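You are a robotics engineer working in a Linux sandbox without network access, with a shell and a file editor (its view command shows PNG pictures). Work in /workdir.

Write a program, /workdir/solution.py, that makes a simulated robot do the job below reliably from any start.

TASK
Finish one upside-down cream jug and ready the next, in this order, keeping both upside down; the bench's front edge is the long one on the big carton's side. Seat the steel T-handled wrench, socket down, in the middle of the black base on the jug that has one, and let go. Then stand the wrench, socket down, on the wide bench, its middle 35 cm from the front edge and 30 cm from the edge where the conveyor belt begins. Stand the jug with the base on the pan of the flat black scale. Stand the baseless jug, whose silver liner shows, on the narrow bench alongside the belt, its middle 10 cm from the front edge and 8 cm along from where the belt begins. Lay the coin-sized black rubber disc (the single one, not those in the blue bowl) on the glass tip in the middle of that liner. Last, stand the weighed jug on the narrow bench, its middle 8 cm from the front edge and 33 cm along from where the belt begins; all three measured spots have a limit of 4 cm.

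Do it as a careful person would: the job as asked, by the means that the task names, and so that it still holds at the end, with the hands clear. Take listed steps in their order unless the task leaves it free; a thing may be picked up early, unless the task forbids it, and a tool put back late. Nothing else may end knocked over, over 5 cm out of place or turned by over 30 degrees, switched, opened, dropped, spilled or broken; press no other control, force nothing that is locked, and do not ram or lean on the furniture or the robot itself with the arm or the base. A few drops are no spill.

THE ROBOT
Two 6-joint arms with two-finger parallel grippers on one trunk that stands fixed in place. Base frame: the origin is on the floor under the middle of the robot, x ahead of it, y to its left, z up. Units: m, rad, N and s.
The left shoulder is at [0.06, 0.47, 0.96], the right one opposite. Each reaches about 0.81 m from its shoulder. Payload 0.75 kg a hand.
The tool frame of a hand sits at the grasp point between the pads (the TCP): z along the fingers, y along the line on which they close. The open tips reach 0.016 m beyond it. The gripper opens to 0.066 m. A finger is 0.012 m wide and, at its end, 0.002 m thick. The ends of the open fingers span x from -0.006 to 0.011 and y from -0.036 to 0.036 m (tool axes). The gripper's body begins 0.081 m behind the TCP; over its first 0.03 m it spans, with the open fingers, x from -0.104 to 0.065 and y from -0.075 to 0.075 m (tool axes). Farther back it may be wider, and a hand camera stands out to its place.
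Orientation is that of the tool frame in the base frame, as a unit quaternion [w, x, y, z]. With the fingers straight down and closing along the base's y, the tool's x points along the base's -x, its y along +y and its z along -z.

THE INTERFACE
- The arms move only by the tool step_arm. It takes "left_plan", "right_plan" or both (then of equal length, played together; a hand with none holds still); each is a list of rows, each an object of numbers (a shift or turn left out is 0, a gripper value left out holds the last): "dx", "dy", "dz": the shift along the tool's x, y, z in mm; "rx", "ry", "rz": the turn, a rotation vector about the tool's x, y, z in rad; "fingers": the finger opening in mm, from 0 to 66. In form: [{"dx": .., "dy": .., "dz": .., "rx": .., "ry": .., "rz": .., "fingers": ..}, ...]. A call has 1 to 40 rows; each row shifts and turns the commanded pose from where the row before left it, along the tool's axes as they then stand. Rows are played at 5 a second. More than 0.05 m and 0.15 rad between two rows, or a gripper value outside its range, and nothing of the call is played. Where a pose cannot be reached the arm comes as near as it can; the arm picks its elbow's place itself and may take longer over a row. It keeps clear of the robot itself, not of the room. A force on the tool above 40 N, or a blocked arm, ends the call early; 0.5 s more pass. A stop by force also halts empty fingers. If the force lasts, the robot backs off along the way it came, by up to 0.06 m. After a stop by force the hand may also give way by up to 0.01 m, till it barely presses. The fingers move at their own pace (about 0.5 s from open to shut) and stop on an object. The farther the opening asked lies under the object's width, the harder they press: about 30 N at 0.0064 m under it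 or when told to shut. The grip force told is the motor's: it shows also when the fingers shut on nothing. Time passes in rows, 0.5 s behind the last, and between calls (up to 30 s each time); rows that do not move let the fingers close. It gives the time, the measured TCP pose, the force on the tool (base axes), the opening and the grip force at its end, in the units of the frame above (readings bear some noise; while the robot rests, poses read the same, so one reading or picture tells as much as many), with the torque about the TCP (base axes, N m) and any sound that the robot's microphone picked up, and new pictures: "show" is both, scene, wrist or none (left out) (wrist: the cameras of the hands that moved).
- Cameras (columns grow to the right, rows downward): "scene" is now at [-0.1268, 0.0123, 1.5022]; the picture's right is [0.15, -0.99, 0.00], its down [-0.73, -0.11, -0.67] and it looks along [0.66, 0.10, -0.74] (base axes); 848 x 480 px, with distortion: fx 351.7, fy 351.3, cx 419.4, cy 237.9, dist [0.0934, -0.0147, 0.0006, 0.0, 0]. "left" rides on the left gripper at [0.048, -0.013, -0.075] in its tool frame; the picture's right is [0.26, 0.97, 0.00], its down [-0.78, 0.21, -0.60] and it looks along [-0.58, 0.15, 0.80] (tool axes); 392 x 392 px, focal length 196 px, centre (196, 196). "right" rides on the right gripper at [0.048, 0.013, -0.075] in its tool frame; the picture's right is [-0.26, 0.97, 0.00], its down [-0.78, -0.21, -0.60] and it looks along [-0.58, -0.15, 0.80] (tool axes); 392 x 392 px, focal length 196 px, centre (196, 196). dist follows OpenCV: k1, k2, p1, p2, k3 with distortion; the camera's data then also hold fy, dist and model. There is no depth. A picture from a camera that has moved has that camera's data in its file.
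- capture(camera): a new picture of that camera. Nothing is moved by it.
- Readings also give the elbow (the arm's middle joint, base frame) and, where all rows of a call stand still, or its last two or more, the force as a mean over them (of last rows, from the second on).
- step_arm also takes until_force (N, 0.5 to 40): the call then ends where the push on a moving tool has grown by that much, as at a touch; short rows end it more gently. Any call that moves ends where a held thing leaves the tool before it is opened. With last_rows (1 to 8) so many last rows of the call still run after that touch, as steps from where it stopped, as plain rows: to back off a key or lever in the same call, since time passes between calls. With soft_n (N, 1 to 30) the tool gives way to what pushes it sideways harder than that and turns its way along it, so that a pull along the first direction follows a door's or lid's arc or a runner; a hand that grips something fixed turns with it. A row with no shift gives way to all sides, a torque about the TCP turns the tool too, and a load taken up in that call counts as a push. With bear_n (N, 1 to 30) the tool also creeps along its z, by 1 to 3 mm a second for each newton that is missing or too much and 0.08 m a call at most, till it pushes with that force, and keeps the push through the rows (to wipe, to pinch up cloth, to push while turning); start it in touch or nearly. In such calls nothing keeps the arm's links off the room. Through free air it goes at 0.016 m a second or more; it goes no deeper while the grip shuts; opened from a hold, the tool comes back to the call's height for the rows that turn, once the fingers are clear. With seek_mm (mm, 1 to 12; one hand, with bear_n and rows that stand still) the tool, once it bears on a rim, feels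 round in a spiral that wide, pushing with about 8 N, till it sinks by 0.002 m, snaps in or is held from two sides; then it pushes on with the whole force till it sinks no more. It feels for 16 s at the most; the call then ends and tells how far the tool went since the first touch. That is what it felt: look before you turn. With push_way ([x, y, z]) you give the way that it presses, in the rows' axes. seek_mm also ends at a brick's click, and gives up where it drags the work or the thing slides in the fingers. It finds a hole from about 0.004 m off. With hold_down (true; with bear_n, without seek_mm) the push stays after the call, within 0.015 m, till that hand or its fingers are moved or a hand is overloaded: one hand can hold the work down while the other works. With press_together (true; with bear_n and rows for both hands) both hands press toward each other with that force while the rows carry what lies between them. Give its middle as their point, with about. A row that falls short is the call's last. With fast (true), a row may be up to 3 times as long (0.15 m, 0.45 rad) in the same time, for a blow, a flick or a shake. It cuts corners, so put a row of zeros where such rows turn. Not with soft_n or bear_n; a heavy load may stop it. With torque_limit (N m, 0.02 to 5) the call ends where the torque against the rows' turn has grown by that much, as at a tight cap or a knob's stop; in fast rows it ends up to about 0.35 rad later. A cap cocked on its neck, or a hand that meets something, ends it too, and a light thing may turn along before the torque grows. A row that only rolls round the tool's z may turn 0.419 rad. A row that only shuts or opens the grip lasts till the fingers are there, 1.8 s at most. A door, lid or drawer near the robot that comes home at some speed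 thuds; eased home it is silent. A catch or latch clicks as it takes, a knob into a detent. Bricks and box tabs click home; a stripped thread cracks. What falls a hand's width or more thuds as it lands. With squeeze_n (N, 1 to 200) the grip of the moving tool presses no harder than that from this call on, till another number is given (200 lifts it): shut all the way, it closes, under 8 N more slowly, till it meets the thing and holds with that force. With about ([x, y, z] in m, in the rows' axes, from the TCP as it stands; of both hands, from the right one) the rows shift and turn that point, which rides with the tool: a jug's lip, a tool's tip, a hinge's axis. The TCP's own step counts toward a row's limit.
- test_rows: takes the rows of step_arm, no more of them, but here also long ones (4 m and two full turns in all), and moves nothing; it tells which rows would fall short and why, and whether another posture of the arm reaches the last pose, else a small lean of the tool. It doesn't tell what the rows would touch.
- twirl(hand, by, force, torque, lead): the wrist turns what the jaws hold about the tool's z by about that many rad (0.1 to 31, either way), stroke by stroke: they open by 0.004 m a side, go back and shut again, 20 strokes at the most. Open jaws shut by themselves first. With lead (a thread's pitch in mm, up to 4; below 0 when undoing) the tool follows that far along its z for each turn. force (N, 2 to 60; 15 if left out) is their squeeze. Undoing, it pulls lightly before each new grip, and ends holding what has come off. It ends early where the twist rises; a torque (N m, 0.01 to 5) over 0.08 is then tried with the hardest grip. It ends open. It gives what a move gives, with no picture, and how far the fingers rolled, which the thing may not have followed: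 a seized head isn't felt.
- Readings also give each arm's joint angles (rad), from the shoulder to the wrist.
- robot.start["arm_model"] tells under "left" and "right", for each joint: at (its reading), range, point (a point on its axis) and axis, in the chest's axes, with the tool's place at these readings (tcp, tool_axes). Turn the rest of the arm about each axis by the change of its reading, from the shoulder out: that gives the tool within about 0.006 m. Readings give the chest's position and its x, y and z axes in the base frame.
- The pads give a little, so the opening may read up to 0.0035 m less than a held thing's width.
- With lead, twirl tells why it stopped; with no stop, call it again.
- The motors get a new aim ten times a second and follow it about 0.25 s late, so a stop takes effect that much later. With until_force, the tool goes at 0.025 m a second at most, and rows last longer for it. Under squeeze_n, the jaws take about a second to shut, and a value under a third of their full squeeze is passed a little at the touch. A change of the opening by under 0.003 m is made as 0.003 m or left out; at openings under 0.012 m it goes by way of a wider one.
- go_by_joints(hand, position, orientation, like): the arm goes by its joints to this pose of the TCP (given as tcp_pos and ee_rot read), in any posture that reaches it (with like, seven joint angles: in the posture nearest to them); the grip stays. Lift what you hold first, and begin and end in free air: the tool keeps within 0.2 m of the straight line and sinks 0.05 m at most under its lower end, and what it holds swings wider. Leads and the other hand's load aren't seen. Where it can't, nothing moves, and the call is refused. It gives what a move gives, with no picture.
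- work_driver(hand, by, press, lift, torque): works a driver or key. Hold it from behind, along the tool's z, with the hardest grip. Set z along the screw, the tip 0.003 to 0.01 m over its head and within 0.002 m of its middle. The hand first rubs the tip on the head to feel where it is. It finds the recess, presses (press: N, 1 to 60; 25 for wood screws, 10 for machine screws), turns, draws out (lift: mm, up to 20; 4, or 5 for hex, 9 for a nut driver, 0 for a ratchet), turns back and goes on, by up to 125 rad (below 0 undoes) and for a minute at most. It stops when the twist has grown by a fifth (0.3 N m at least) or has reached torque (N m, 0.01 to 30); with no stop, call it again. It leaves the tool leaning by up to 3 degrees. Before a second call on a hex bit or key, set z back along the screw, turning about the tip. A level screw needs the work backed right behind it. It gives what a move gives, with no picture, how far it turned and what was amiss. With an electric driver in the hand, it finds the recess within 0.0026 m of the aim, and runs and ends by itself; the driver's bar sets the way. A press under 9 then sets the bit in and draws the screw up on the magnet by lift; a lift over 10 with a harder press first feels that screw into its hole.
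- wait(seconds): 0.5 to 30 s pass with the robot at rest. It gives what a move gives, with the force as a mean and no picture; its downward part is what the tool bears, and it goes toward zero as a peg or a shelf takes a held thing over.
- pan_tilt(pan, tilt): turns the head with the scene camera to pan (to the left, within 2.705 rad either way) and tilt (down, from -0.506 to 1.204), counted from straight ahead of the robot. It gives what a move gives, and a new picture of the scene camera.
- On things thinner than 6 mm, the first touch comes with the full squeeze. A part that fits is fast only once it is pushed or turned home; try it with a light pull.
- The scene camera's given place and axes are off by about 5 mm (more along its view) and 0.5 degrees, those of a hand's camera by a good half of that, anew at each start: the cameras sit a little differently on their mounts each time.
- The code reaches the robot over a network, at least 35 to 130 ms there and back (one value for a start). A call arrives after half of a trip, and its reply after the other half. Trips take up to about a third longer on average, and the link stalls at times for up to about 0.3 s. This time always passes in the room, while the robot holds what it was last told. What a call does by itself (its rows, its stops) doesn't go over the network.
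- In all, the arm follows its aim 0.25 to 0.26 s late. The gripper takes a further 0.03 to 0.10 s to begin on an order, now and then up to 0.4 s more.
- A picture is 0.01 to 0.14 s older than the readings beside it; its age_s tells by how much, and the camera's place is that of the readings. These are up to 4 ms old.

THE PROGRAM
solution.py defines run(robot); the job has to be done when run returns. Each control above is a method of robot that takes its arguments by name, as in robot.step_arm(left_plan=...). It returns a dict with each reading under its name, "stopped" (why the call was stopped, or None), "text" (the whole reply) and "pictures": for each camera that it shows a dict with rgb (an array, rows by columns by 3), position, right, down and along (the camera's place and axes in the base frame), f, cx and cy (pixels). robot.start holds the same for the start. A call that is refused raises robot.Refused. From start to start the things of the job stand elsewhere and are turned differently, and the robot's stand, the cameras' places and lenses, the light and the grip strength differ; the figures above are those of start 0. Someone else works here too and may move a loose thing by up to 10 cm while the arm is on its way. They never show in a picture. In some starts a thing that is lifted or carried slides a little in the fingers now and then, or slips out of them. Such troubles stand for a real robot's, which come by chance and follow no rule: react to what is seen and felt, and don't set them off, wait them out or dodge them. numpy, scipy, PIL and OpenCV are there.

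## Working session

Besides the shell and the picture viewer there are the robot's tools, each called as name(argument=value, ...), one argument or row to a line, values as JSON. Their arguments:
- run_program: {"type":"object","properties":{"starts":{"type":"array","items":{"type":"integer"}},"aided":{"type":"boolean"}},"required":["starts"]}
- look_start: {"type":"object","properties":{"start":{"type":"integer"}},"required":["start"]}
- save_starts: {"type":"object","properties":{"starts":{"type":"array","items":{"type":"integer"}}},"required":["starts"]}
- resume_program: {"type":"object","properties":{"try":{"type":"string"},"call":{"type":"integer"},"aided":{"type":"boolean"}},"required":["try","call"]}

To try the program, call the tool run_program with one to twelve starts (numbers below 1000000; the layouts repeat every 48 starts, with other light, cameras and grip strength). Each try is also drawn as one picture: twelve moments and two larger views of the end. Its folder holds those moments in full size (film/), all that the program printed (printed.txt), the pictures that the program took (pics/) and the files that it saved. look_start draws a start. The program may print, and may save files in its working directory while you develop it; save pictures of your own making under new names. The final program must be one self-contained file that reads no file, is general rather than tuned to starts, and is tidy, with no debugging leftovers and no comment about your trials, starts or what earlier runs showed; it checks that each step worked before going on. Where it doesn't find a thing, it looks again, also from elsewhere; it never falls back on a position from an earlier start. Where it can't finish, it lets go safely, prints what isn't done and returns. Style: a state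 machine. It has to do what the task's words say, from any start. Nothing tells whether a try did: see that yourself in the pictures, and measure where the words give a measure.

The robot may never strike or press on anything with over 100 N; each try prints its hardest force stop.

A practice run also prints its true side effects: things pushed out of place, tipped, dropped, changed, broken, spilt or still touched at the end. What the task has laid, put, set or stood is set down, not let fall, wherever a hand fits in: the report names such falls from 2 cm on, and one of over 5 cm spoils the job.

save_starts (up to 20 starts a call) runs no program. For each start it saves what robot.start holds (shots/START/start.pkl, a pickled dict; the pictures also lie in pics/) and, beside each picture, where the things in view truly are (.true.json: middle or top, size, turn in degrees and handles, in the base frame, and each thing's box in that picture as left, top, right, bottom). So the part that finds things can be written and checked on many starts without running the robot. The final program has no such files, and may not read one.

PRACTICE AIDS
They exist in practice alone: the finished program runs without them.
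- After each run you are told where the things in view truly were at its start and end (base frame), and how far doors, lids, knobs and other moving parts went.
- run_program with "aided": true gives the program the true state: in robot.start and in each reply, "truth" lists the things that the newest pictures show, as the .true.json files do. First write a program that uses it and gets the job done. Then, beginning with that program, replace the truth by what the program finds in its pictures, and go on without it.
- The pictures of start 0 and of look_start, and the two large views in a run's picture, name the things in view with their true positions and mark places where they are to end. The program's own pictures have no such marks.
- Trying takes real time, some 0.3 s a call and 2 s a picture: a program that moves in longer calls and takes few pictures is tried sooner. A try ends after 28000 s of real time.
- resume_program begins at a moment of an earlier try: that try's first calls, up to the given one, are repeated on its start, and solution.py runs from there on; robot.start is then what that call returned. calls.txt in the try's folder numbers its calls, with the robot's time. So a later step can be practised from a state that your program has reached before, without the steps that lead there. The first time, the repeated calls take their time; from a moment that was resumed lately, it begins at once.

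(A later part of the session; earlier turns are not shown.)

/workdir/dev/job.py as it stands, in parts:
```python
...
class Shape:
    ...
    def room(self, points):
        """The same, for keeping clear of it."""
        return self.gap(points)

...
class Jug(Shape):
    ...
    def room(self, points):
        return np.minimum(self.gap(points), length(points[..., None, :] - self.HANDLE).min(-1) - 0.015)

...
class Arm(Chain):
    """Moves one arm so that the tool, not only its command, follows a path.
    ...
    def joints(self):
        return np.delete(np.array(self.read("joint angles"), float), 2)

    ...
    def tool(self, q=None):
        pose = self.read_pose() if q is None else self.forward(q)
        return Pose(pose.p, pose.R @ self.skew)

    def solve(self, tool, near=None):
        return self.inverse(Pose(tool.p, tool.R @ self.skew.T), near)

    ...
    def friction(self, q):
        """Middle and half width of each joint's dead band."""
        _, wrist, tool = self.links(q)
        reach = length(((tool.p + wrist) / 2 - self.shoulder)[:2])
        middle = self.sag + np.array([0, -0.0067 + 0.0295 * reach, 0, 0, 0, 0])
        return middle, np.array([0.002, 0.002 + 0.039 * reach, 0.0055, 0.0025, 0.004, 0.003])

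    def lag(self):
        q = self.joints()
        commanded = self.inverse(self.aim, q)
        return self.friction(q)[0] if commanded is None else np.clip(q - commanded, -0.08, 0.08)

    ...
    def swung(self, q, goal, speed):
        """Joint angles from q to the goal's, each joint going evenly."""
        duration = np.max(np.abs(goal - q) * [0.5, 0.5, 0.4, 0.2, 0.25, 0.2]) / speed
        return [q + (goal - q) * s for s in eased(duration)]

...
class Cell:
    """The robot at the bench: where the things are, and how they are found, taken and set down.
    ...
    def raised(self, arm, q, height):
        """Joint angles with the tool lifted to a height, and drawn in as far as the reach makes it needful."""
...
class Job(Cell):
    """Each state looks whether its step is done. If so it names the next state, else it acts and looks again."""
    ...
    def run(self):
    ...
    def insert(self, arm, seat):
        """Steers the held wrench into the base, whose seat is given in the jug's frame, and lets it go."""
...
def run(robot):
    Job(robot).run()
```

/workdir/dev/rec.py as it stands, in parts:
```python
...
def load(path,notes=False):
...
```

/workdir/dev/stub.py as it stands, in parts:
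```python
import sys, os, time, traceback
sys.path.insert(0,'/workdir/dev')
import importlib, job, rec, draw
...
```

```bash
cd /workdir; sed -n '28,400p' runs/016_start4/out.txt | grep -v ' S Bench\| S Stack' | cut -c1-230
```

```text
  #28 find H BasedJug 0.91/79 [ 374.2 -119.1  727.3] yaw 79.1 tilt [-0.1 -0.1] d [-0.1  0.2 -0.1]
  miss 1 [-0.3  1.1 16.9]
  #30 held H Wrench 0.77/158 [ 374.1 -118.4  972.8] yaw 34.4 tilt [ 0.4 -0.1] d [ 0.  -0.   0.2]
  #30-30 check_load w 8.3 socket w [ 377. -124. 1004.] y-147 t2 z0.965 cpu 0.0
  #30 find H BasedJug 0.86/89 [ 374.6 -119.7  726.9] yaw 79.1 tilt [-0.3 -0.2] d [-0.3  0.2 -0.4]
  miss 2 [ 0.4 -0.3  1.9]
  #30-33 touch_down True lag [-0.1  0.9  3.4] F [7.1, 10.1, 11.7] cpu 0.0
  #37 find H Wrench 0.75/230 [ 375.3 -118.2  968.6] yaw 34.3 tilt [-0.3  0.2] d [-0.1 -2.   0.4]
  #37 find H BasedJug 0.88/99 [ 374.6 -119.6  729.1] yaw 78.9 tilt [-0.1 -0.1] d [ 0.5 -1.   2.2]
  seated [ 1.7 -1.  -4.5]
#37 stand_wrench t=74.2 socket w [ 378. -123. 1000.] y-147 t0 z0.964; based va [383. -98. 841.] y78 t0 z0.72; baseless [454. 110. 841.] y180 t0 z0.72; rubber t [ 380. -210.  724.] y-90 t0 z0.72
  #39 find S BasedJug 0.72/116 [ 367.6 -126.6  727.2] yaw 76.9 tilt [-0.  -0.1] d [-5.8  1.7  7.3]
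  #39 find S BaselessJug 0.73/117 [461.  102.8 733.3] yaw -180.0 tilt [ 0.  -0.1] d [-12.2  -2.5  13.4]
  #39 find S Wrench 0.89/156 [ 383.2 -131.5  959.3] yaw 34.8 tilt [-0. -0.] d [12.2 -1.7 -6.7]
  #39-39 choose left z [0.48, -0.69, -0.54] p [ 420.1  -99.5 1032.3] q [ 58.5  31.9  66.3  -6.8  24.7 -82. ] dyaw 46 q [  6.5  44.   99.1  -6.8 -20.6 -85.2] cpu 0.1
  #41 find H Wrench 0.54/106 [ 375.1 -125.4  959.3] yaw 37.3 tilt [-2.   2.6] d [ 1.2  6.4 -6.8]
  #43 find H Wrench 0.54/158 [ 384.  -117.9  969.4] yaw 37.0 tilt [0.2 0.1] d [1.5 1.8 8.8]
  #39-47 take w 8.3 off [ 5.9  9.9 -5.4] skew [0.2 1.7 2.8] held-nominal [-0.3  0.4  0.4] cpu 0.3
  #49 held H Wrench 0.70/120 [ 385.3 -114.6  990.7] yaw 40.3 tilt [ 4.6 -0.8] d [ 0.6 -2.  -1.5]
  #48-49 check_load w 8.3 socket w [ 381. -121. 1022.] y-146 t4 z0.979 cpu 0.5
Trouble while standing the wrench on the wide bench: the left arm fell short.
#51 let_go t=109.6 
  #53 held H Wrench 0.66/107 [ 387.4 -119.9 1002.9] yaw 37.6 tilt [2.9 1. ] d [ 2.3 -4.2 -2.2]
  #52-53 check_load w 8.1 socket w [ 382. -123. 1035.] y-148 t2 z0.996 cpu 0.6
  #55 held H Wrench 0.66/103 [ 386.6 -126.3  982.3] yaw 33.5 tilt [2.5 3.6] d [ 3.7 -9.5 -4.5]
  #54-55 check_load w 8.1 socket w [ 379. -121. 1019.] y-148 t3 z0.978 cpu 0.6
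  #56-58 touch_down True lag [  6.2  -3.6 -30. ] F [10.0, -19.2, -4.3] cpu 0.0
#63 stand_wrench t=134.2 socket w [ 380. -118. 1009.] y-144 t6 z0.963; based va [383. -98. 841.] y78 t0 z0.72; baseless [454. 110. 841.] y180 t0 z0.72; rubber t [ 380. -210.  724.] y-90 t0 z0.72
  #65 find S BasedJug 0.73/132 [ 367.2 -126.8  727.5] yaw 77.1 tilt [-0.1 -0.1] d [-6.1  1.4  7.6]
  #65 find S BaselessJug 0.72/116 [460.2 102.7 733.8] yaw -179.9 tilt [ 0.  -0.1] d [-13.   -2.3  13.8]
  #65 find S Wrench 0.76/134 [ 376.9 -125.8  975.6] yaw 34.5 tilt [0.1 0. ] d [-5.6  0.  -7.5]
  #65-65 choose left z [0.48, -0.69, -0.54] p [ 413.1  -94.  1049.4] q [ 58.1  29.4  67.4  -1.   25.7 -85. ] dyaw 46 q [  5.6  44.2  99.  -14.5 -21.2 -75.9] cpu 0.1
  #67 find H Wrench 0.54/113 [ 381.3 -110.4  974.7] yaw 41.3 tilt [3.2 1.3] d [ 7.3  0.3 -3.1]
  #69 find H Wrench 0.52/151 [ 385.7 -115.3  981.1] yaw 40.5 tilt [ 0.5 -0.3] d [ 1.   2.3 -0.3]
  #65-73 take w 8.1 off [15.   5.8 -1.7] skew [-3.2  1.3  2.2] held-nominal [-0.2  0.5  0.3] cpu 0.3
  #75 held H Wrench 0.20/31 [ 373.2 -120.4 1010.8] yaw 39.6 tilt [3.6 4.4] d [-4.  -8.9 -0.8]
  #74-75 check_load w 7.9 socket w [ 410. -119. 1024.] y-106 t29 z0.939 cpu 0.5
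  #78 held H Wrench 0.14/20 [667.  340.4 759.5] yaw 77.3 tilt [-4.5  6.1] d [ 3.7 -7.5 -2.5]
  #77-78 check_load w 7.9 socket w [693. 364. 772.] y-55 t31 z0.682 cpu 0.6
  #80 held H Wrench 0.14/21 [671.4 337.5 756.7] yaw 78.9 tilt [-3.2  2.3] d [ 3.6 -9.7 -1.5]
  #79-80 check_load w 7.9 socket w [694. 360. 769.] y-56 t31 z0.68 cpu 0.5
  #81-83 touch_down True lag [14.1  6.8 34. ] F [-10.3, 5.9, 19.8] cpu 0.0
#86 stand_wrench t=185.8 socket w [694. 356. 756.] y-55 t0 z0.72; based va [382. -98. 841.] y79 t0 z0.72; baseless [454. 110. 841.] y180 t0 z0.72; rubber t [ 380. -210.  724.] y-90 t0 z0.72
  #88 find S BasedJug 0.78/184 [ 364.8 -126.8  729.9] yaw 77.5 tilt [-0.2 -0.1] d [-8.4  2.2 10. ]
  #88 find S BaselessJug 0.71/113 [460.9 103.3 733.4] yaw -180.0 tilt [ 0.  -0.1] d [-12.1  -1.5  13.5]
  #88 find S Wrench 0.62/110 [660.8 338.5 747.1] yaw 111.3 tilt [-0. -0.] d [ 4.3 -4.2 -3.7]
#88 weigh_jug t=192.6 socket w [694. 356. 756.] y-55 t0 z0.72; based va [382. -98. 841.] y79 t0 z0.72; baseless [454. 110. 841.] y180 t0 z0.72; rubber t [ 380. -210.  724.] y-90 t0 z0.72
  #89 find S BasedJug 0.76/181 [ 364.8 -127.1  730.1] yaw 77.8 tilt [-0.2 -0.2] d [-7.9  2.  10.2]
  #89 find S BaselessJug 0.71/114 [461.  103.1 733.3] yaw -179.9 tilt [ 0.  -0.1] d [-12.2  -2.4  13.3]
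  #89 find S Wrench 0.71/127 [664.1 339.7 741.4] yaw 124.0 tilt [ 0. -0.] d [ 7.2  2.9 -9.4]
  #89 find S Scale NONE near [536.5  41.1 719.9] 
  #90 find S Scale NONE near [536.5  41.1 719.9] 
  #91 find S Scale NONE near [536.5  41.1 719.9] 
  #93 find H Scale 0.77/69 [ 551.4 -201.7  712.9] yaw 0.9 tilt [-0.8  1.1] d [29.9 43.7 -9.3]
  #93-93 choose right z [0.28, 0.33, -0.9] p [ 333.1 -100.4  983.1] q [ 54.3   4.6 103.6  -2.5  44.6   5.7] dyaw 0 q [ 30.7  21.2  76.3  10.6  57.  -23. ] cpu 0.1
  #95 find H BasedJug 0.90/197 [ 384.  -121.6  729.4] yaw 79.9 tilt [-0.1 -1.8] d [-0.2 -6.5  7.1]
  #97 find H BasedJug 0.76/209 [ 368.7 -117.4  727.4] yaw 80.0 tilt [-0.2  0.1] d [-1.7  4.6 -0.5]
  #93-102 take w 22.7 off [-1.1  7.5  8. ] skew [-1.1  2.6  0.6] held-nominal [0.1 1.1 0.2] cpu 0.2
  #104 held H BasedJug 0.60/76 [ 353.2 -131.9  750.7] yaw 78.8 tilt [-2.6  2.6] d [-2.1 -1.7 -1.5]
  #103-104 check_load w 22.6 based va [ 373. -107.  863.] y75 t3 z0.736 cpu 0.6
  #107 held H BasedJug 0.67/78 [ 543.  -187.8  762.3] yaw 76.6 tilt [-0.7  2.3] d [-0.2  0.2 -1.9]
  #106-107 check_load w 22.6 based va [ 559. -164.  877.] y74 t3 z0.752 cpu 0.7
  #109 held H BasedJug 0.68/80 [ 548.  -189.9  763.2] yaw 77.2 tilt [-1.2  1.2] d [-0.7 -1.3  0.8]
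  #108-109 check_load w 22.6 based va [ 562. -162.  877.] y75 t1 z0.754 cpu 0.6
  #110-116 touch_down True lag [  1.5   0.3 -22.8] F [19.6, 12.2, 0.4] cpu 0.0
#119 weigh_jug t=274.9 socket w [694. 356. 756.] y-55 t0 z0.72; based va [ 562. -163.  859.] y75 t0 z0.738; baseless [454. 110. 841.] y180 t0 z0.72; rubber t [ 380. -210.  724.] y-90 t0 z0.72
  #121 find S BasedJug 0.76/173 [ 537.1 -188.5  749.8] yaw 73.6 tilt [-0.1  0. ] d [-21.    4.6  10.9]
  #121 find S BaselessJug 0.72/115 [459.9 103.5 733.9] yaw -179.8 tilt [ 0.  -0.1] d [-13.3  -1.9  13.9]
  #121 find S Wrench 0.70/126 [663.6 340.6 741.5] yaw 124.4 tilt [ 0. -0.] d [ 9.6  5.2 -9.3]
  #121 find S Scale 0.90/64 [ 543.7 -206.5  715.9] yaw 0.2 tilt [ 0. -0.] d [-10.5   3.5  -4.1]
#121 stand_baseless t=280.2 socket w [694. 356. 756.] y-55 t0 z0.72; based va [ 562. -163.  859.] y75 t0 z0.738; baseless [454. 110. 841.] y180 t0 z0.72; rubber t [ 380. -210.  724.] y-90 t0 z0.72
  #122 find S BasedJug 0.77/174 [ 537.3 -188.8  749.7] yaw 73.5 tilt [-0.1  0. ] d [-11.    3.2  10.7]
  #122 find S BaselessJug 0.71/114 [460.2 103.2 733.6] yaw -179.8 tilt [ 0.  -0.1] d [-12.5  -2.5  13.6]
  #122 find S Wrench 0.71/128 [663.9 340.5 741.1] yaw 124.7 tilt [ 0. -0.] d [10.3  4.2 -9.7]
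  #122-122 choose left z [0.4, -0.17, -0.9] p [497.1 175.  948.1] q [35.  18.8 90.6 -3.8 43.5 16.3] dyaw 0 q [ 53.3  29.5  73.2 -13.6  52.7  38.3] cpu 0.1
  #124 find H BaselessJug 0.80/74 [459.1 119.4 721.4] yaw 173.3 tilt [0.8 1.6] d [-21.3   4.8   3.1]
  #126 find H BaselessJug 0.72/61 [477.9 113.5 727.1] yaw 173.3 tilt [-0.3 -0.1] d [6.6 1.3 3.7]
  #122-133 take w 3.9 off [-1.3  8.   3.5] skew [-3.  -0.5  2.1] held-nominal [ 1.1 -0.8  1.3] cpu 0.2
  #135 held H BaselessJug 0.91/20 [487.3 122.8 727.6] yaw 172.8 tilt [ 1.4 -2.8] d [-0.2 -0.2 -8.5]
  #134-135 check_load w 3.9 baseless [448. 123. 847.] y174 t3 z0.722 cpu 0.5
  #138 held H BaselessJug 0.91/20 [422.9 -24.1 734.1] yaw -179.5 tilt [ 1.9 -3.5] d [-0.5 -0.1 -8.4]
  #137-138 check_load w 3.9 baseless [386. -32. 855.] y-178 t4 z0.726 cpu 0.4
  #140 held H BaselessJug 0.91/20 [421.3 -24.1 733.8] yaw -179.8 tilt [ 1.8 -3.4] d [-0.4 -0.1 -8.6]
  #139-140 check_load w 3.9 baseless [384. -31. 855.] y-179 t3 z0.726 cpu 0.4
  #141-147 touch_down True lag [6.7 0.1 7. ] F [3.7, -3.1, 8.4] cpu 0.0
#150 stand_baseless t=322.3 socket w [694. 356. 756.] y-55 t0 z0.72; based va [ 562. -163.  859.] y75 t0 z0.738; baseless [392. -34. 841.] y-179 t0 z0.72; rubber t [ 380. -210.  724.] y-90 t0 z0.72
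  #152 find S BasedJug 0.82/150 [ 538.8 -189.9  748.7] yaw 71.3 tilt [ 0.  -0.1] d [-10.    1.8   9.7]
  #152 find S BaselessJug 0.70/112 [397.4 -40.9 736.3] yaw -179.4 tilt [-0.2 -0.1] d [-22.2   2.5  12.7]
  #152 find S Wrench 0.70/126 [663.  338.7 741.7] yaw 124.7 tilt [ 0. -0.] d [ 9.4  2.7 -9.2]
#152 lay_disc t=328.1 socket w [694. 356. 756.] y-55 t0 z0.72; based va [ 562. -163.  859.] y75 t0 z0.738; baseless [392. -34. 841.] y-179 t0 z0.72; rubber t [ 380. -210.  724.] y-90 t0 z0.72
  #153 find S BasedJug 0.81/152 [ 539.1 -189.8  748.4] yaw 71.3 tilt [ 0.  -0.1] d [-10.    2.9   9.4]
  #153 find S BaselessJug 0.69/111 [397.6 -40.7 736.1] yaw -179.4 tilt [-0.2 -0.1] d [-10.3   1.3  12.5]
  #153 find S Wrench 0.69/125 [664.1 339.6 740.7] yaw 124.4 tilt [ 0. -0.] d [ 11.    5.1 -10.2]
  #153 find S Disc 1.00/32 [ 379.3 -219.9  712.8] yaw 0.2 tilt [0. 0.] d [-157.2 -261.    -7.1]
  #153-153 choose right z [0.17, 0.18, -0.97] p [ 374.7 -218.   739.4] q [ 38.2  29.3 121.5   4.4  12.3 -11.5] dyaw -0 q [52.1 28.8 68.2 -3.5 66.3  7.6] cpu 0.0
  #155 find H Disc 1.00/32 [ 378.3 -204.1  716.9] yaw 0.2 tilt [ 0. -0.] d [  4.7   6.3 -11. ]
  #157 find H Disc 1.00/32 [ 377.3 -204.2  720.8] yaw 0.2 tilt [ 0. -0.] d [-1.  -0.1  3.9]
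  #153-161 take w 21.1 off [ 3.5 13.8 -3. ] skew [-1.1  2.6  0.6] held-nominal [ 0.5  0.6 -0.5] cpu 0.1
  #162-163 check_load w 20.9 rubber t [ 380. -211.  751.] y-92 t0 z0.746 cpu 0.0
Trouble while laying the disc on the glass tip: the right arm has no free way.
#164 let_go t=349.5 
  #165-166 check_load w 20.9 rubber t [ 378. -212.  763.] y-92 t0 z0.759 cpu 0.0
  #167-168 check_load w 20.9 rubber t [ 380. -209.  747.] y-91 t0 z0.743 cpu 0.0
  #169-175 touch_down True lag [ 2.8  3.  11.5] F [-11.8, -9.5, 25.2] cpu 0.0
Trouble while putting back: the right arm was stopped: stopped in row 4 (right hand): the force on the tool passed its limit at 41 N (the readings are from after the stop); the commanded pose is now the measured one.
#178 lay_disc t=366.6 socket w [694. 356. 756.] y-55 t0 z0.72; based va [ 562. -163.  859.] y75 t0 z0.738; baseless [392. -34. 841.] y-179 t0 z0.72; rubber t [ 378. -211.  724.] y-92 t0 z0.72
  #180 find S BasedJug 0.82/154 [ 538.9 -189.8  748.5] yaw 71.0 tilt [ 0. -0.] d [-10.1   2.8   9.5]
  #180 find S BaselessJug 0.71/113 [397.6 -40.6 736.2] yaw -179.3 tilt [-0.1 -0.1] d [-10.3   1.1  12.6]
  #180 find S Wrench 0.70/126 [662.9 339.2 741.7] yaw 124.4 tilt [ 0. -0.] d [ 9.6  4.2 -9.1]
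  #180 find S Disc 1.00/32 [ 376.2 -220.   715.6] yaw 0.2 tilt [0. 0.] d [ 1.5 -2.1 -4.4]
  #180-180 choose right z [0.17, 0.18, -0.97] p [ 373.4 -218.8  739.4] q [ 38.3  29.2 121.9   4.4  12.1 -11.5] dyaw -0 q [52.1 28.9 68.2 -3.5 66.3  7.6] cpu 0.1
  #182 find H Disc 1.00/32 [ 376.5 -205.9  718.2] yaw 0.2 tilt [-0. -0.] d [-0.5 -0.9  1.3]
  #184 find H Disc 1.00/32 [ 375.6 -205.2  720.9] yaw 0.2 tilt [ 0. -0.] d [-0.9  0.6  2.7]
  #180-188 take w 21.2 off [ 3.  12.9 -1.7] skew [-1.1  2.6  0.6] held-nominal [-0.5 -0.6 -0.8] cpu 0.2
  #189-190 check_load w 21.0 rubber t [ 376. -213.  753.] y-92 t2 z0.748 cpu 0.0
Trouble while laying the disc on the glass tip: the right arm has no free way.
#191 let_go t=396.1 
  #192-193 check_load w 21.0 rubber t [ 378. -212.  765.] y-92 t1 z0.76 cpu 0.0
  #194-195 check_load w 21.0 rubber t [ 379. -209.  747.] y-91 t2 z0.743 cpu 0.0
  #196-202 touch_down True lag [1.4 0.1 8.6] F [-7.8, -6.3, 18.7] cpu 0.0
#207 lay_disc t=416.5 socket w [694. 356. 756.] y-55 t0 z0.72; based va [ 562. -163.  859.] y75 t0 z0.738; baseless [392. -34. 841.] y-179 t0 z0.72; rubber t [ 378. -213.  724.] y-92 t0 z0.72
  #209 find S BasedJug 0.81/152 [ 539.1 -190.2  748.3] yaw 71.2 tilt [-0. -0.] d [-9.8  2.5  9.3]
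  #209 find S BaselessJug 0.70/112 [397.4 -40.9 736.4] yaw -179.3 tilt [-0.2 -0.1] d [-10.5   0.9  12.8]
  #209 find S Wrench 0.72/129 [663.5 339.1 741.2] yaw 124.4 tilt [ 0. -0.] d [10.4  4.1 -9.6]
  #209 find S Disc 1.00/32 [ 375.  -221.4  717.2] yaw 0.1 tilt [0. 0.] d [ 1.7 -2.7 -4.7]
  #209-209 choose right z [0.17, 0.18, -0.97] p [ 372.  -220.1  741.3] q [ 38.2  28.6 122.3   4.3  12.1 -11.3] dyaw -0 q [52.1 28.8 68.3 -3.4 66.3  7.6] cpu 0.1
  #211 find H Disc 1.00/32 [ 376.3 -207.1  717.6] yaw 0.1 tilt [-0. -0.] d [ 1.2  0.  -2.5]
  #213 find H Disc 1.00/32 [ 375.4 -206.8  720.9] yaw 0.1 tilt [ 0. -0.] d [-0.9  0.3  3.3]
  #209-217 take w 21.1 off [ 4.3 12.9 -4.2] skew [-1.1  2.6  0.6] held-nominal [0.2 0.2 0.1] cpu 0.2
  #218-219 check_load w 21.1 rubber t [ 376. -215.  754.] y-92 t4 z0.748 cpu 0.0
Trouble while laying the disc on the glass tip: the right arm has no free way.
#220 let_go t=445.0 
  #221-222 check_load w 21.1 rubber t [ 377. -214.  764.] y-91 t4 z0.758 cpu 0.0
  #223-224 check_load w 21.1 rubber t [ 377. -212.  745.] y-91 t4 z0.74 cpu 0.0
  #225-231 touch_down True lag [1.5 1.3 8.6] F [-11.0, -7.1, 23.6] cpu 0.0
Trouble while putting back: the right arm was stopped: stopped in row 1 (right hand): the force on the tool passed its limit at 40 N (the readings are from after the stop); the commanded pose is now the measured one.
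#234 lay_disc t=461.1 socket w [694. 356. 756.] y-55 t0 z0.72; based va [ 562. -163.  859.] y75 t0 z0.738; baseless [392. -34. 841.] y-179 t0 z0.72; rubber t [ 371. -216.  724.] y-104 t0 z0.72
  #236 find S BasedJug 0.81/153 [ 539.1 -190.   748.3] yaw 71.1 tilt [-0. -0.] d [-9.8  3.   9.4]
  #236 find S BaselessJug 0.69/110 [397.5 -40.7 736.2] yaw -179.4 tilt [-0.1 -0.1] d [-10.4   1.2  12.6]
  #236 find S Wrench 0.69/125 [665.1 339.9 739.8] yaw 124.5 tilt [ 0. -0.] d [ 11.9   5.3 -11. ]
  #236 find S Disc 1.00/32 [ 369.8 -225.6  714.7] yaw 0.1 tilt [0. 0.] d [-2.3 -5.5 -7.2]
  #236-236 choose right z [0.17, 0.18, -0.97] p [ 365.2 -223.6  741.3] q [ 38.5  27.9 124.    4.3  11.1 -11.1] dyaw -0 q [52.1 28.8 68.3 -3.5 66.3  7.6] cpu 0.1
  #238 find H Disc 1.00/32 [ 369.5 -210.3  717.9] yaw 0.1 tilt [ 0. -0.] d [-0.1  0.3  0.3]
  #240 find H Disc NONE near [ 369.5 -210.3  717.9] 
Trouble while laying the disc on the glass tip: the disc is not where it was.
#240 let_go t=476.2 
#242 lay_disc t=480.3 socket w [694. 356. 756.] y-55 t0 z0.72; based va [ 562. -163.  859.] y75 t0 z0.738; baseless [392. -34. 841.] y-179 t0 z0.72; rubber t [ 371. -121.  724.] y-114 t0 z0.72
  #244 find S BasedJug 0.82/153 [ 539.  -189.8  748.4] yaw 71.1 tilt [-0. -0.] d [-10.    3.    9.4]
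  #244 find S BaselessJug 0.69/111 [397.8 -40.6 735.9] yaw -179.3 tilt [-0.2 -0.1] d [-10.    1.2  12.4]
  #244 find S Wrench 0.71/127 [663.7 339.8 740.9] yaw 124.4 tilt [ 0. -0.] d [ 10.4   4.9 -10. ]
  #244 find S Disc NONE near [ 365.3 -223.6  721.9] 
  #244 find S Disc 1.00/32 [ 369.  -129.2  715. ] yaw 0.2 tilt [0. 0.] d [-167.5 -170.3   -4.9]
  #244-244 choose None cpu 0.0
Trouble while laying the disc on the glass tip: no hand can take the disc where it has to go.
#244 let_go t=486.7 
#244 lay_disc t=486.7 socket w [694. 356. 756.] y-55 t0 z0.72; based va [ 562. -163.  859.] y75 t0 z0.738; baseless [392. -34. 841.] y-179 t0 z0.72; rubber t [ 371. -121.  724.] y-114 t0 z0.72
  #245 find S BasedJug 0.81/152 [ 538.9 -190.   748.5] yaw 71.2 tilt [-0. -0.] d [-10.    2.7   9.5]
  #245 find S BaselessJug 0.70/112 [397.8 -40.7 736. ] yaw -179.4 tilt [-0.1 -0.1] d [-10.2   0.9  12.5]
  #245 find S Wrench 0.70/126 [663.4 338.9 741.4] yaw 124.5 tilt [ 0. -0.] d [10.3  3.7 -9.4]
  #245 find S Disc 1.00/32 [ 370.  -129.7  713.5] yaw 0.2 tilt [0. 0.] d [ 4.  -1.3 -6.4]
  #245-245 choose None cpu 0.1
Trouble while laying the disc on the glass tip: no hand can take the disc where it has to go.
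#245 let_go t=488.3 
#245 let_go t=488.3 
Not done: laying the disc on the glass tip; standing the weighed jug on the narrow bench.
calls 245 clock 488.3
```

View /workdir/runs/016_start4/film.png

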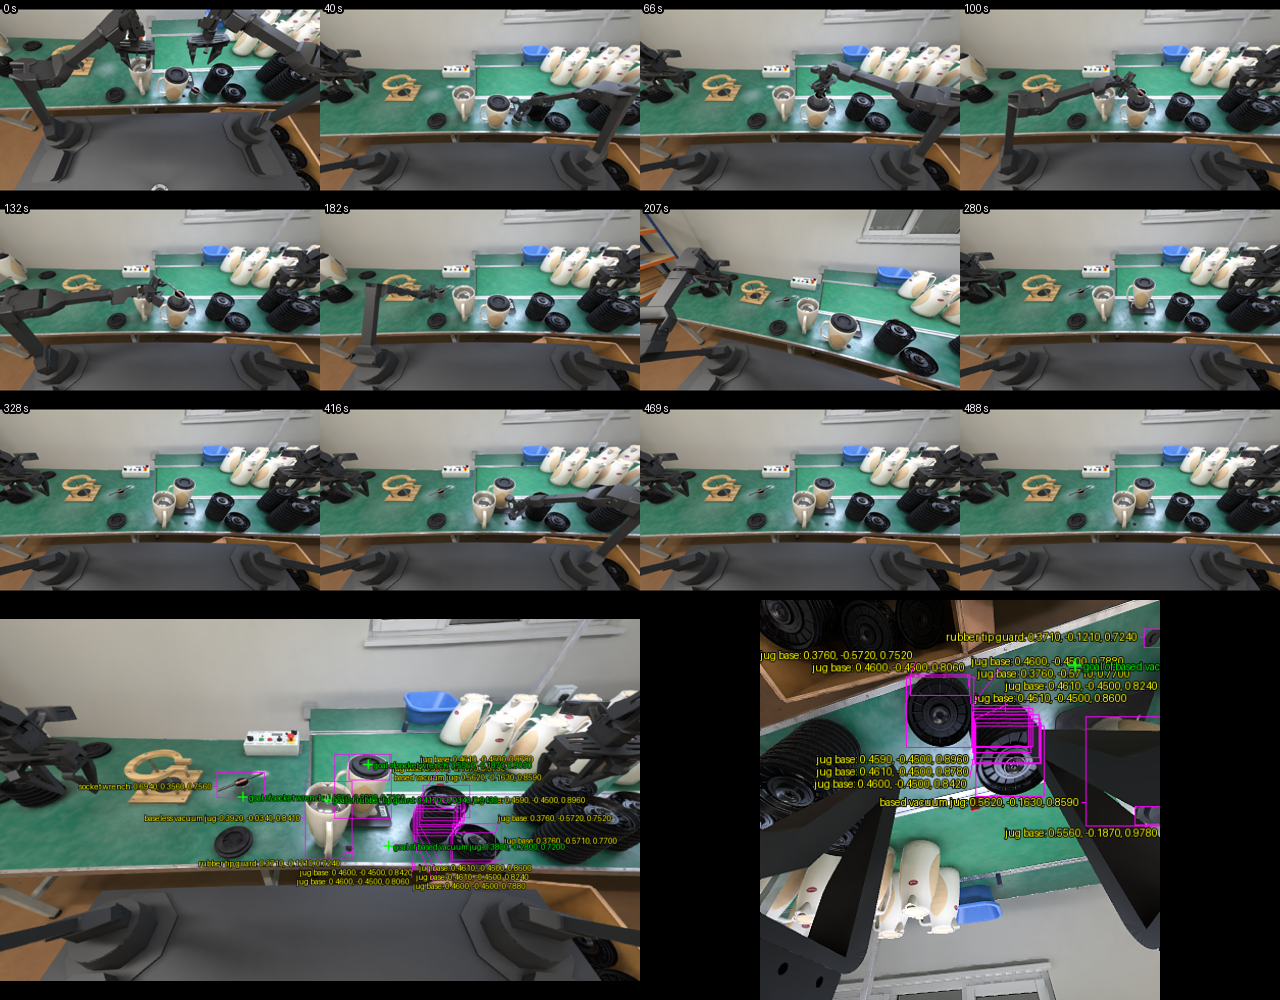

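```bash
cd /workdir; cp dev/job.py runs/016_start4/job.py; cat > dev/replay.py <<'E'
import sys,glob,os,importlib.util; sys.path.insert(0,'/workdir/dev')
import rec, numpy as np
np.set_printoptions(linewidth=200,suppress=True,precision=3)
class End(BaseException): pass
class Fake:
    class Refused(Exception): pass
    def __init__(s,L,stop): s.L=L; s.n=0; s.start=L[0][2]; s.stop=stop
    def __getattr__(s,name):
        def call(**kw):
            if s.n>=min(s.stop,len(s.L)-1): raise End
            s.n+=1; assert s.L[s.n][0]==name,(s.n,name,s.L[s.n][0]); return s.L[s.n][2]
        return call
def path(run): return run if run.startswith('runs') else sorted(glob.glob('/workdir/runs/'+run+('' if 'start' in run else '*')))[0]
def module(run,own=True):
    f=path(run)+'/job.py' if own else '/workdir/dev/job.py'
    sp=importlib.util.spec_from_file_location('jobm',f); m=importlib.util.module_from_spec(sp); sp.loader.exec_module(m); return m
def replay(run,stop,m=None,hook=None):
    m=m or module(run); L=rec.load(path(run)); F=Fake(L,stop); J=m.Job(F)
    if hook: hook(m,J,F)
    try: J.run()
    except End: pass
    return m,J,F
E
cat > /tmp/t1.py <<'E'
import sys; sys.path.insert(0,'/workdir/dev')
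from replay import *
rows=[]
def hook(m,J,F):
    f0=m.Arm.follow
    def follow(a,path,**k):
        b=a.joints()
        try: return f0(a,path,**k)
        finally:
            q=a.joints(); mid,half=a.friction(q); mid=mid-a.sag
            if 38<F.n<150:print(F.n,a.hand[0],(a.load.name if a.load else '-')[:6].ljust(6),'dq',np.round(np.degrees(q-b)[[1,2,4]],1),'lag-mid',np.round((a.lag()-mid)[[1,2,3,4,5]]*1000),'half',round(half[1]*1000),'err',np.round((a.tool().p-a.tool(path[-1]).p)*1000),'sag',np.round(a.sag[1:]*1000))
    m.Arm.follow=follow
    t0=m.Cell.travel
    def travel(s,arm,goal,fingers=None):
        try: return t0(s,arm,goal,fingers)
        except m.Trouble as e:
            if 'free' in str(e):
                st,en=arm.joints(),arm.solve(goal)
                print('FREE',F.n,np.degrees(st),np.degrees(en),goal.p)
                stops=[st,s.raised(arm,st,1.1),s.raised(arm,en,1.1),en]; print(np.degrees(stops))
                path=[q for a,b in zip(stops,stops[1:]) if a is not b for q in arm.swung(a,b,.16)]
                print(np.round([s.room(arm,q)*1000 for q in path]))
            raise
    m.Cell.travel=travel
replay('016',166,hook=hook)
E
python3 /tmp/t1.py
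```

```text
  miss 0 [ 1.026 -4.338 21.768]
  miss 1 [-0.301  1.061 16.907]
  miss 2 [ 0.378 -0.26   1.915]
  seated [ 1.664 -0.968 -4.515]
40 l -      dq [ 31.6  -8.5 -72.1] lag-mid [-27.  15. -13.   1.  15.] half 20 err [-13.  -5.   8.] sag [-3. 10. -2. -4. -0.]
42 l -      dq [13.2 -7.3 -7.4] lag-mid [-21.   4.  -8.  17.   2.] half 23 err [-3. -3. -0.] sag [ 0.  2. -4.  8. -1.]
44 l -      dq [ 3.1 -4.   0.2] lag-mid [-21.   6.  11.   1. -11.] half 23 err [-1. -2. -0.] sag [  2.   1.   8.   6. -10.]
45 l -      dq [ 6.6 -7.1  0.4] lag-mid [-20.   5.  11.  -2. -12.] half 25 err [ 1. -1. -0.] sag [  3.   0.   8.   4. -10.]
46 l -      dq [ 1.  -1.   0.1] lag-mid [-22.  10.   0.  -6.  -9.] half 25 err [ 0.  0. -1.] sag [  3.   4.   4.   0. -10.]
48 l wrench dq [-0.3 -4.7  6.2] lag-mid [ 40.  13.   3.   8. -13.] half 25 err [  0.   0. -12.] sag [ 12.   6.   4.   8. -14.]
50 l wrench dq [-0.8  1.6 -3.9] lag-mid [ 41.  -1.  -7.  10. -12.] half 25 err [-0. -1. -2.] sag [ 15.   5.  -2.   6. -15.]
51 l wrench dq [  0.7  24.5 -24.5] lag-mid [ -9.   1. -54.   0.  55.] half 23 err [ 29.  39. 118.] sag [ 15.   5.  -2.   6. -15.]
Trouble while standing the wrench on the wide bench: the left arm fell short.
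52 l wrench dq [ -0.9 -24.9  24.5] lag-mid [ -7.   5. -57.  -8.  21.] half 25 err [ 2. -0. -2.] sag [ 15.   5. -39.  -1.   8.]
54 l wrench dq [-1.3  7.2 -8.8] lag-mid [ 48.  -4. -76.  -7.  39.] half 24 err [ 2. -1. -3.] sag [ 21.   2. -63.  -8.  28.]
56 l wrench dq [-3.8  9.  -8.6] lag-mid [ 49.  -3. -80.   1.  80.] half 24 err [ 4.  2. -3.] sag [ 24.   2. -77.  -5.  66.]
60 l -      dq [-4.   4.3  0.2] lag-mid [ 28.  -6. -80.  -6.  80.] half 23 err [ 2.  3. 14.] sag [ 10.   1. -81.  -5.  78.]
61 l -      dq [-6.7  8.5 -0.6] lag-mid [ 27.  -1. -80.  -4.  80.] half 21 err [4. 2. 4.] sag [  7.   4. -81.  -7.  78.]
63 l -      dq [-9.4  8.8  2.1] lag-mid [ 25.   1. -80.   7.  80.] half 20 err [1. 1. 3.] sag [  6.   5. -81.   5.  78.]
64 l -      dq [-32.4  -2.5  89.9] lag-mid [-32.  58.  26. -36. -16.] half 10 err [ -3. -14.  -1.] sag [-28.  38.  -4. -21.  14.]
66 l -      dq [ 35.4 -11.5 -69.6] lag-mid [ -9.  22. -80. -16.  68.] half 20 err [ -3. -12.  -9.] sag [ -0.  23. -59. -20.  50.]
68 l -      dq [ 13.8 -14.6   3.1] lag-mid [-18.  14. -49. -14.  34.] half 23 err [-2. -3.  2.] sag [  4.  13. -50. -13.  36.]
70 l -      dq [ 3.1 -2.2 -1.4] lag-mid [-16.  14. -66. -10.  50.] half 23 err [-1. -2.  0.] sag [  6.  10. -59. -14.  44.]
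71 l -      dq [ 6.8 -7.3  0.3] lag-mid [-11.   8. -60. -20.  42.] half 25 err [ 2. -1. -1.] sag [ 11.   5. -58. -15.  41.]
72 l -      dq [ 0.9 -0.9  0.1] lag-mid [-11.  11. -60. -22.  40.] half 25 err [ 0. -0. -0.] sag [ 13.   5. -58. -17.  41.]
74 l wrench dq [-0.2 -5.1  6.1] lag-mid [ 42.  24. -54. -17.  23.] half 25 err [ -2.   1. -10.] sag [ 16.  14. -53. -14.  27.]
76 l wrench dq [-0.1 -0.3 -0.4] lag-mid [ 36.  22. -37.  -9.   6.] half 25 err [-3. -1. -1.] sag [ 16.  16. -43. -14.  15.]
77 l wrench dq [ 10.7  34.6 -47.5] lag-mid [  0.  -9.  80.   1. -80.] half 23 err [7. 6. 4.] sag [ 21.   3.  41.  -6. -50.]
79 l wrench dq [ 0.9  0.2 -2.9] lag-mid [-25. -13.  80.  -7. -62.] half 23 err [ 8.  4. 19.] sag [  5.  -5.  67. -10. -61.]
81 l wrench dq [ 1.1  0.  -1.4] lag-mid [-40. -14.  54. -23. -19.] half 23 err [ 6.  2. 18.] sag [-10.  -8.  56. -22. -34.]
85 l -      dq [-5.2  5.3 -1.1] lag-mid [ 23.  -5.  65.  -6. -48.] half 22 err [ -6.  -6. -11.] sag [ -3.  -2.  64. -14. -42.]
86 l -      dq [-7.4  9.1 -2.9] lag-mid [ 23.  -2.  37. -11. -19.] half 21 err [-2. -1. -4.] sag [  1.   2.  47. -15. -28.]
87 l -      dq [-61.1  -7.  119.4] lag-mid [-27.  53.  24. -28.  -9.] half 10 err [-12.   6.  -6.] sag [-26.  34.  32. -21. -13.]
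92 r -      dq [ 33.  -22.  -14.2] lag-mid [-21.  19.  10.   2.  -7.] half 18 err [-4.  4.  1.] sag [-1. 11. 10. -1. -9.]
94 r -      dq [-15.1  13.  -13.6] lag-mid [16.  4. -5.  2.  6.] half 15 err [-1.  2.  1.] sag [-0. 10.  2. -2. -0.]
96 r -      dq [  7.2  10.  -18.5] lag-mid [-30.   9.  -9.   4.   9.] half 17 err [-4.  0.  4.] sag [-9. 13. -8. -0.  8.]
98 r -      dq [ 3.6  0.  -2.9] lag-mid [-22.   6.  -9.   7.   8.] half 18 err [-1.  1. -2.] sag [-6. 12. -7.  2.  8.]
99 r -      dq [ 4.2  0.5 -4.9] lag-mid [-16.  -3.   0.  12.   1.] half 18 err [ 2.  2. -1.] sag [ 0.  5. -4.  6.  6.]
100 r -      dq [ 0.5  0.  -1. ] lag-mid [-15. -12.  -5.  13.   4.] half 18 err [2. 2. 2.] sag [ 2. -3. -6.  8.  6.]
101 r -      dq [-0.3  0.9 -0.7] lag-mid [19. -5. -9.  3.  9.] half 18 err [-0.  1. -0.] sag [ 1. -0. -7.  2.  6.]
103 r based  dq [-0.7 -4.2  6.6] lag-mid [ 33.  22. -12.  -2.  23.] half 18 err [ -3.  -2. -13.] sag [11. 12. -8.  2. 16.]
105 r based  dq [-1.3  0.5 -2.5] lag-mid [34.  3. -2. 11. 11.] half 18 err [ 0. -0. -2.] sag [15.  9. -6.  6. 10.]
106 r based  dq [ 16.9 -23.6   7.9] lag-mid [-7. 16.  2.  5.  7.] half 22 err [ 0. -1.  0.] sag [15. 10.  1.  8.  6.]
108 r based  dq [-1.1  2.4 -3.1] lag-mid [44.  2.  3. 11.  6.] half 22 err [ 1.  1. -4.] sag [20.  8.  4.  7.  4.]
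110 r based  dq [-0.6  2.8 -3.3] lag-mid [46.  0. -6. 13. 15.] half 21 err [ 1. -0. -2.] sag [23.  6. -1.  8. 10.]
118 r -      dq [-3.1  0.2  2.5] lag-mid [ 25.  -3.  10.   4. -10.] half 21 err [ 1. -2. 13.] sag [10.  4.  5.  8. -2.]
119 r -      dq [-3.8  0.2  4.6] lag-mid [ 25.  -2.  11.   2. -11.] half 20 err [ 0. -1.  3.] sag [ 6.  4.  7.  7. -6.]
120 r -      dq [-37.8  16.   46.2] lag-mid [ 19.  -7.  18.  -1. -20.] half 10 err [ 1. -2.  1.] sag [  8.   0.  13.   4. -14.]
123 l -      dq [ 36.2 -30.3 -25.1] lag-mid [-28.  26. -20. -14.  25.] half 19 err [ 2. -4. -3.] sag [-14.  25.  -6. -19.  16.]
125 l -      dq [  6.1  16.6 -22.7] lag-mid [-24.   5. -19. -16.  26.] half 20 err [ 3. -3.  1.] sag [ -7.  15. -14. -20.  21.]
127 l -      dq [ 2.8 -1.1 -1.5] lag-mid [-22.  18. -17. -20.  23.] half 21 err [ 1. -1. -2.] sag [ -3.  13. -14. -23.  20.]
128 l -      dq [ 4.  -0.3 -3.5] lag-mid [-22.  17. -12. -17.  15.] half 21 err [ 1.  1. -1.] sag [ -2.  12. -11. -21.  14.]
129 l -      dq [ 0.7 -0.1 -1. ] lag-mid [-22.  15. -14. -21.  15.] half 21 err [2. 2. 0.] sag [ -1.  12. -15. -24.  17.]
130 l -      dq [0.2 0.  0.1] lag-mid [-18.  14. -20. -29.  22.] half 21 err [ 1.  1. -2.] sag [ -1.  12. -16. -25.  18.]
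131 l -      dq [-0.4 -0.2  0.5] lag-mid [ 18.  10. -10. -22.  13.] half 21 err [-0. -1.  2.] sag [ -3.  12. -10. -20.  12.]
132 l -      dq [ 0.4  0.1 -0.5] lag-mid [-19.   3. -10. -18.  13.] half 21 err [ 2.  0. -1.] sag [  0.   9. -12. -22.  15.]
134 l basele dq [-0.5 -1.6  3.1] lag-mid [ 32.  25. -10. -24.   0.] half 21 err [-2.  2. -9.] sag [  8.  16. -12. -21.   7.]
136 l basele dq [-0.3 -0.7  0.2] lag-mid [ 33.  20. -15. -20.  -4.] half 21 err [ 0.  1. -2.] sag [ 10.  15. -12. -21.   1.]
137 l basele dq [  8.7 -14.    8.1] lag-mid [ -1.   6. -21.  -8.   9.] half 23 err [ 0. -0. -2.] sag [ 18.   5. -20.  -9.   9.]
139 l basele dq [-0.4  0.8 -0.7] lag-mid [ 44.  -5. -27.   5.  15.] half 23 err [-1. -0. -1.] sag [ 21.   2. -23.  -2.  11.]
141 l basele dq [-0.1  1.4 -2. ] lag-mid [ -6.  -3. -28.   0.  12.] half 23 err [ 0. -0.  1.] sag [ 18.   2. -25.  -3.  14.]
149 l -      dq [-3.6  0.9  1.2] lag-mid [ 18.   6. -26. -21.  26.] half 22 err [ 0.  0. 10.] sag [  3.   9. -27. -12.  20.]
FREE 164 [ 39.477  25.096 119.404   2.005  18.793  -7.678] [51.842 28.011 37.095 -2.84  98.265  5.741] [ 0.391 -0.065  1.132]
[[ 39.477  25.096 119.404   2.005  18.793  -7.678]
 [ 39.477  -0.495  84.612   0.658  79.166  -5.903]
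 [ 51.842  28.011  37.095  -2.84   98.265   5.741]
 [ 51.842  28.011  37.095  -2.84   98.265   5.741]]
[ 29.  25.  20.  14.  11.  26.  40.  45.  50.  68.  92. 113. 128. 133. 133. 133. 133. 133. 134. 134. 136. 138. 141. 144. 147. 149. 150. 150. 150. 150. 150.]
Trouble while laying the disc on the glass tip: the right arm has no free way.
```

```bash
cd /workdir; cat > /tmp/t2.py <<'E'
import sys; sys.path.insert(0,'/workdir/dev')
from replay import *
L=rec.load(path('016'))
print(L[51][2].get('text')); print(len(L[51][1]['left_plan']), L[50][2]['clock'],L[51][2]['clock']); print([k for k in L[51][2] if not k.startswith(('left','right'))])
print(L[77][2].get('text')[:300]); print(len(L[77][1]['left_plan']), L[76][2]['clock'],L[77][2]['clock'])
def hook(m,J,F):
    f0=m.Arm.follow
    def follow(a,path,**k):
        if F.n in(50,76): print(np.degrees([a.joints()]+path).round(1))
        return f0(a,path,**k)
    m.Arm.follow=follow
replay('016',78,hook=hook)
print(np.degrees(L[51][2]['left_joint angles']))
E
python3 /tmp/t2.py; sed -n 48,54p runs/016_start4/calls.txt | cut -c1-300
```

```text
clock: 109.6
left_tcp_pos: [0.6911, 0.4435, 0.9378]
left_ee_rot: [0.357, 0.629, 0.604, 0.335]
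left_wrist_force: [2.4, 1.1, 1.6]
left_ft_torque: [0.22, 0.49, -0.18]
left_gripper_width: 0.0081
left_grip_force: 33.2
left_joint angles: [0.038, 0.52, 0.0, 1.571, 0.342, 0.031, -1.908]
left_elbow: [0.2609, 0.4619, 1.1909]
left hand out of reach, approached as far as the arm can: row 30 (row 30: the arm can't take that pose from this posture; short by 0.02 m and 0.017 rad)
right_tcp_pos: [0.2787, -0.522, 1.149]
right_ee_rot: [0.077, 0.0, 0.997, 0.015]
right_wrist_force: [3.2, -0.2, 0.7]
right_ft_torque: [-0.04, 0.0, -0.03]
right_gripper_width: 0.066
right_grip_force: 0.0
right_joint angles: [-0.3, -0.489, 0.0, 1.742, 0.075, 1.751, -0.283]
right_elbow: [-0.0239, -0.4441, 1.253]
left joints allow a turn about the tool's z of: [1.745, -6.283]
chest position: [0.0003, 0.0002, 0.9602]
chest axes: [[1.0, 0.0, -0.0001], [0.0, 1.0, -0.0001], [0.0001, 0.0001, 1.0]]
head pan, tilt: [0.002, 0.799]
35 102.6 109.6
['stopped', 'text', 'clock', 'chest position', 'chest axes', 'head pan, tilt', 'truth', 'pictures']
clock: 171.3
left_tcp_pos: [0.6766, 0.4055, 0.8279]
left_ee_rot: [0.364, 0.657, 0.597, 0.284]
left_wrist_force: [2.5, -0.3, 1.6]
left_ft_torque: [0.33, 0.5, 0.14]
left_gripper_width: 0.0079
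left_grip_force: 32.7
left_joint angles: [0.08, 0.707, 0.0, 1.627, -0.452, -0.166, -1.103]
left_elbow: [0.299,
34 163.8 171.3
  miss 0 [ 1.026 -4.338 21.768]
  miss 1 [-0.301  1.061 16.907]
  miss 2 [ 0.378 -0.26   1.915]
  seated [ 1.664 -0.968 -4.515]
[[  55.4   29.1   65.5    8.5   26.3  -94. ]
 [  55.1   29.    65.6    8.6   26.3  -94.1]
 [  54.3   28.8   65.8    8.9   26.3  -94.5]
 [  52.9   28.5   66.2    9.3   26.4  -95. ]
 [  51.1   28.    66.7   10.    26.4  -95.7]
 [  49.    27.5   67.3   10.7   26.4  -96.6]
 [  46.4   26.9   68.    11.6   26.5  -97.6]
 [  43.6   26.2   68.8   12.5   26.6  -98.7]
 [  40.6   25.4   69.7   13.6   26.6  -99.9]
 [  37.4   24.6   70.6   14.7   26.7 -101.1]
 [  34.    23.7   71.6   15.9   26.8 -102.5]
 [  30.6   22.9   72.6   17.1   26.8 -103.8]
 [  27.1   22.    73.5   18.3   26.9 -105.2]
 [  23.7   21.2   74.5   19.4   27.  -106.5]
 [  20.3   20.3   75.5   20.6   27.1 -107.9]
 [  17.1   19.5   76.4   21.7   27.1 -109.1]
 [  14.    18.7   77.3   22.8   27.2 -110.3]
 [  11.2   18.    78.1   23.7   27.3 -111.4]
 [   8.7   17.4   78.8   24.6   27.3 -112.4]
 [   6.5   16.9   79.4   25.4   27.4 -113.3]
 [   4.7   16.4   79.9   26.    27.4 -114. ]
 [   3.4   16.1   80.3   26.4   27.4 -114.5]
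 [   2.5   15.9   80.5   26.7   27.5 -114.9]
 [   2.2   15.8   80.6   26.8   27.5 -115. ]
 [   2.2   16.3   81.    25.6   26.5 -113.9]
 [   2.2   17.6   81.9   22.3   23.8 -110.8]
 [   2.2   19.7   83.4   17.2   19.8 -106.1]
 [   2.2   22.3   85.2   10.9   14.8 -100.2]
 [   2.2   25.2   87.3    3.7    9.   -93.6]
 [   2.2   28.3   89.5   -3.9    3.   -86.5]
 [   2.2   31.4   91.7  -11.5   -3.1  -79.5]
 [   2.2   34.3   93.8  -18.7   -8.8  -72.8]
 [   2.2   36.9   95.6  -25.   -13.8  -67. ]
 [   2.2   38.9   97.1  -30.1  -17.9  -62.3]
 [   2.2   40.3   98.1  -33.4  -20.5  -59.2]
 [   2.2   40.8   98.4  -34.6  -21.5  -58.1]]
Trouble while standing the wrench on the wide bench: the left arm fell short.
[[ 58.1  29.8  58.6  -8.   38.  -77. ]
 [ 57.8  29.7  58.7  -7.9  38.  -77.1]
 [ 57.   29.6  58.9  -7.7  38.  -77.5]
 [ 55.6  29.3  59.2  -7.2  37.9 -78. ]
 [ 53.8  28.9  59.6  -6.6  37.9 -78.7]
 [ 51.6  28.5  60.1  -5.9  37.9 -79.6]
 [ 49.1  27.9  60.6  -5.1  37.8 -80.6]
 [ 46.3  27.4  61.3  -4.2  37.8 -81.7]
 [ 43.2  26.7  61.9  -3.2  37.7 -82.9]
 [ 40.   26.1  62.7  -2.2  37.7 -84.2]
 [ 36.6  25.4  63.4  -1.1  37.6 -85.6]
 [ 33.2  24.7  64.2   0.   37.5 -87. ]
 [ 29.7  23.9  65.    1.2  37.5 -88.3]
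 [ 26.3  23.2  65.7   2.3  37.4 -89.7]
 [ 22.9  22.5  66.5   3.4  37.3 -91.1]
 [ 19.6  21.9  67.2   4.4  37.3 -92.4]
 [ 16.6  21.2  67.9   5.4  37.2 -93.6]
 [ 13.8  20.6  68.5   6.3  37.2 -94.7]
 [ 11.2  20.1  69.1   7.1  37.1 -95.7]
 [  9.1  19.7  69.6   7.8  37.1 -96.6]
 [  7.3  19.3  70.    8.4  37.1 -97.3]
 [  5.9  19.   70.3   8.8  37.  -97.8]
 [  5.1  18.9  70.5   9.1  37.  -98.2]
 [  4.8  18.8  70.5   9.2  37.  -98.3]
 [  4.8  19.3  71.1   8.2  35.9 -97.3]
 [  4.8  20.6  72.6   5.5  32.9 -94.8]
 [  4.8  22.7  74.9   1.4  28.4 -90.9]
 [  4.8  25.2  77.7  -3.6  22.9 -86.2]
 [  4.8  28.   80.8  -9.2  16.7 -80.9]
 [  4.8  30.9  84.1 -15.   10.3 -75.4]
 [  4.8  33.7  87.2 -20.6   4.1 -70.1]
 [  4.8  36.2  90.  -25.6  -1.5 -65.3]
 [  4.8  38.2  92.3 -29.7  -6.  -61.5]
 [  4.8  39.6  93.8 -32.4  -9.  -58.9]
 [  4.8  40.1  94.3 -33.4 -10.1 -57.9]]
[   2.177   29.794    0.      90.012   19.595    1.776 -109.32 ]
48 99.5 s step_arm
49 100.4 s step_arm
50 102.6 s step_arm
51 109.6 s step_arm
52 117.3 s step_arm
53 118.2 s step_arm
54 120.2 s step_arm
```

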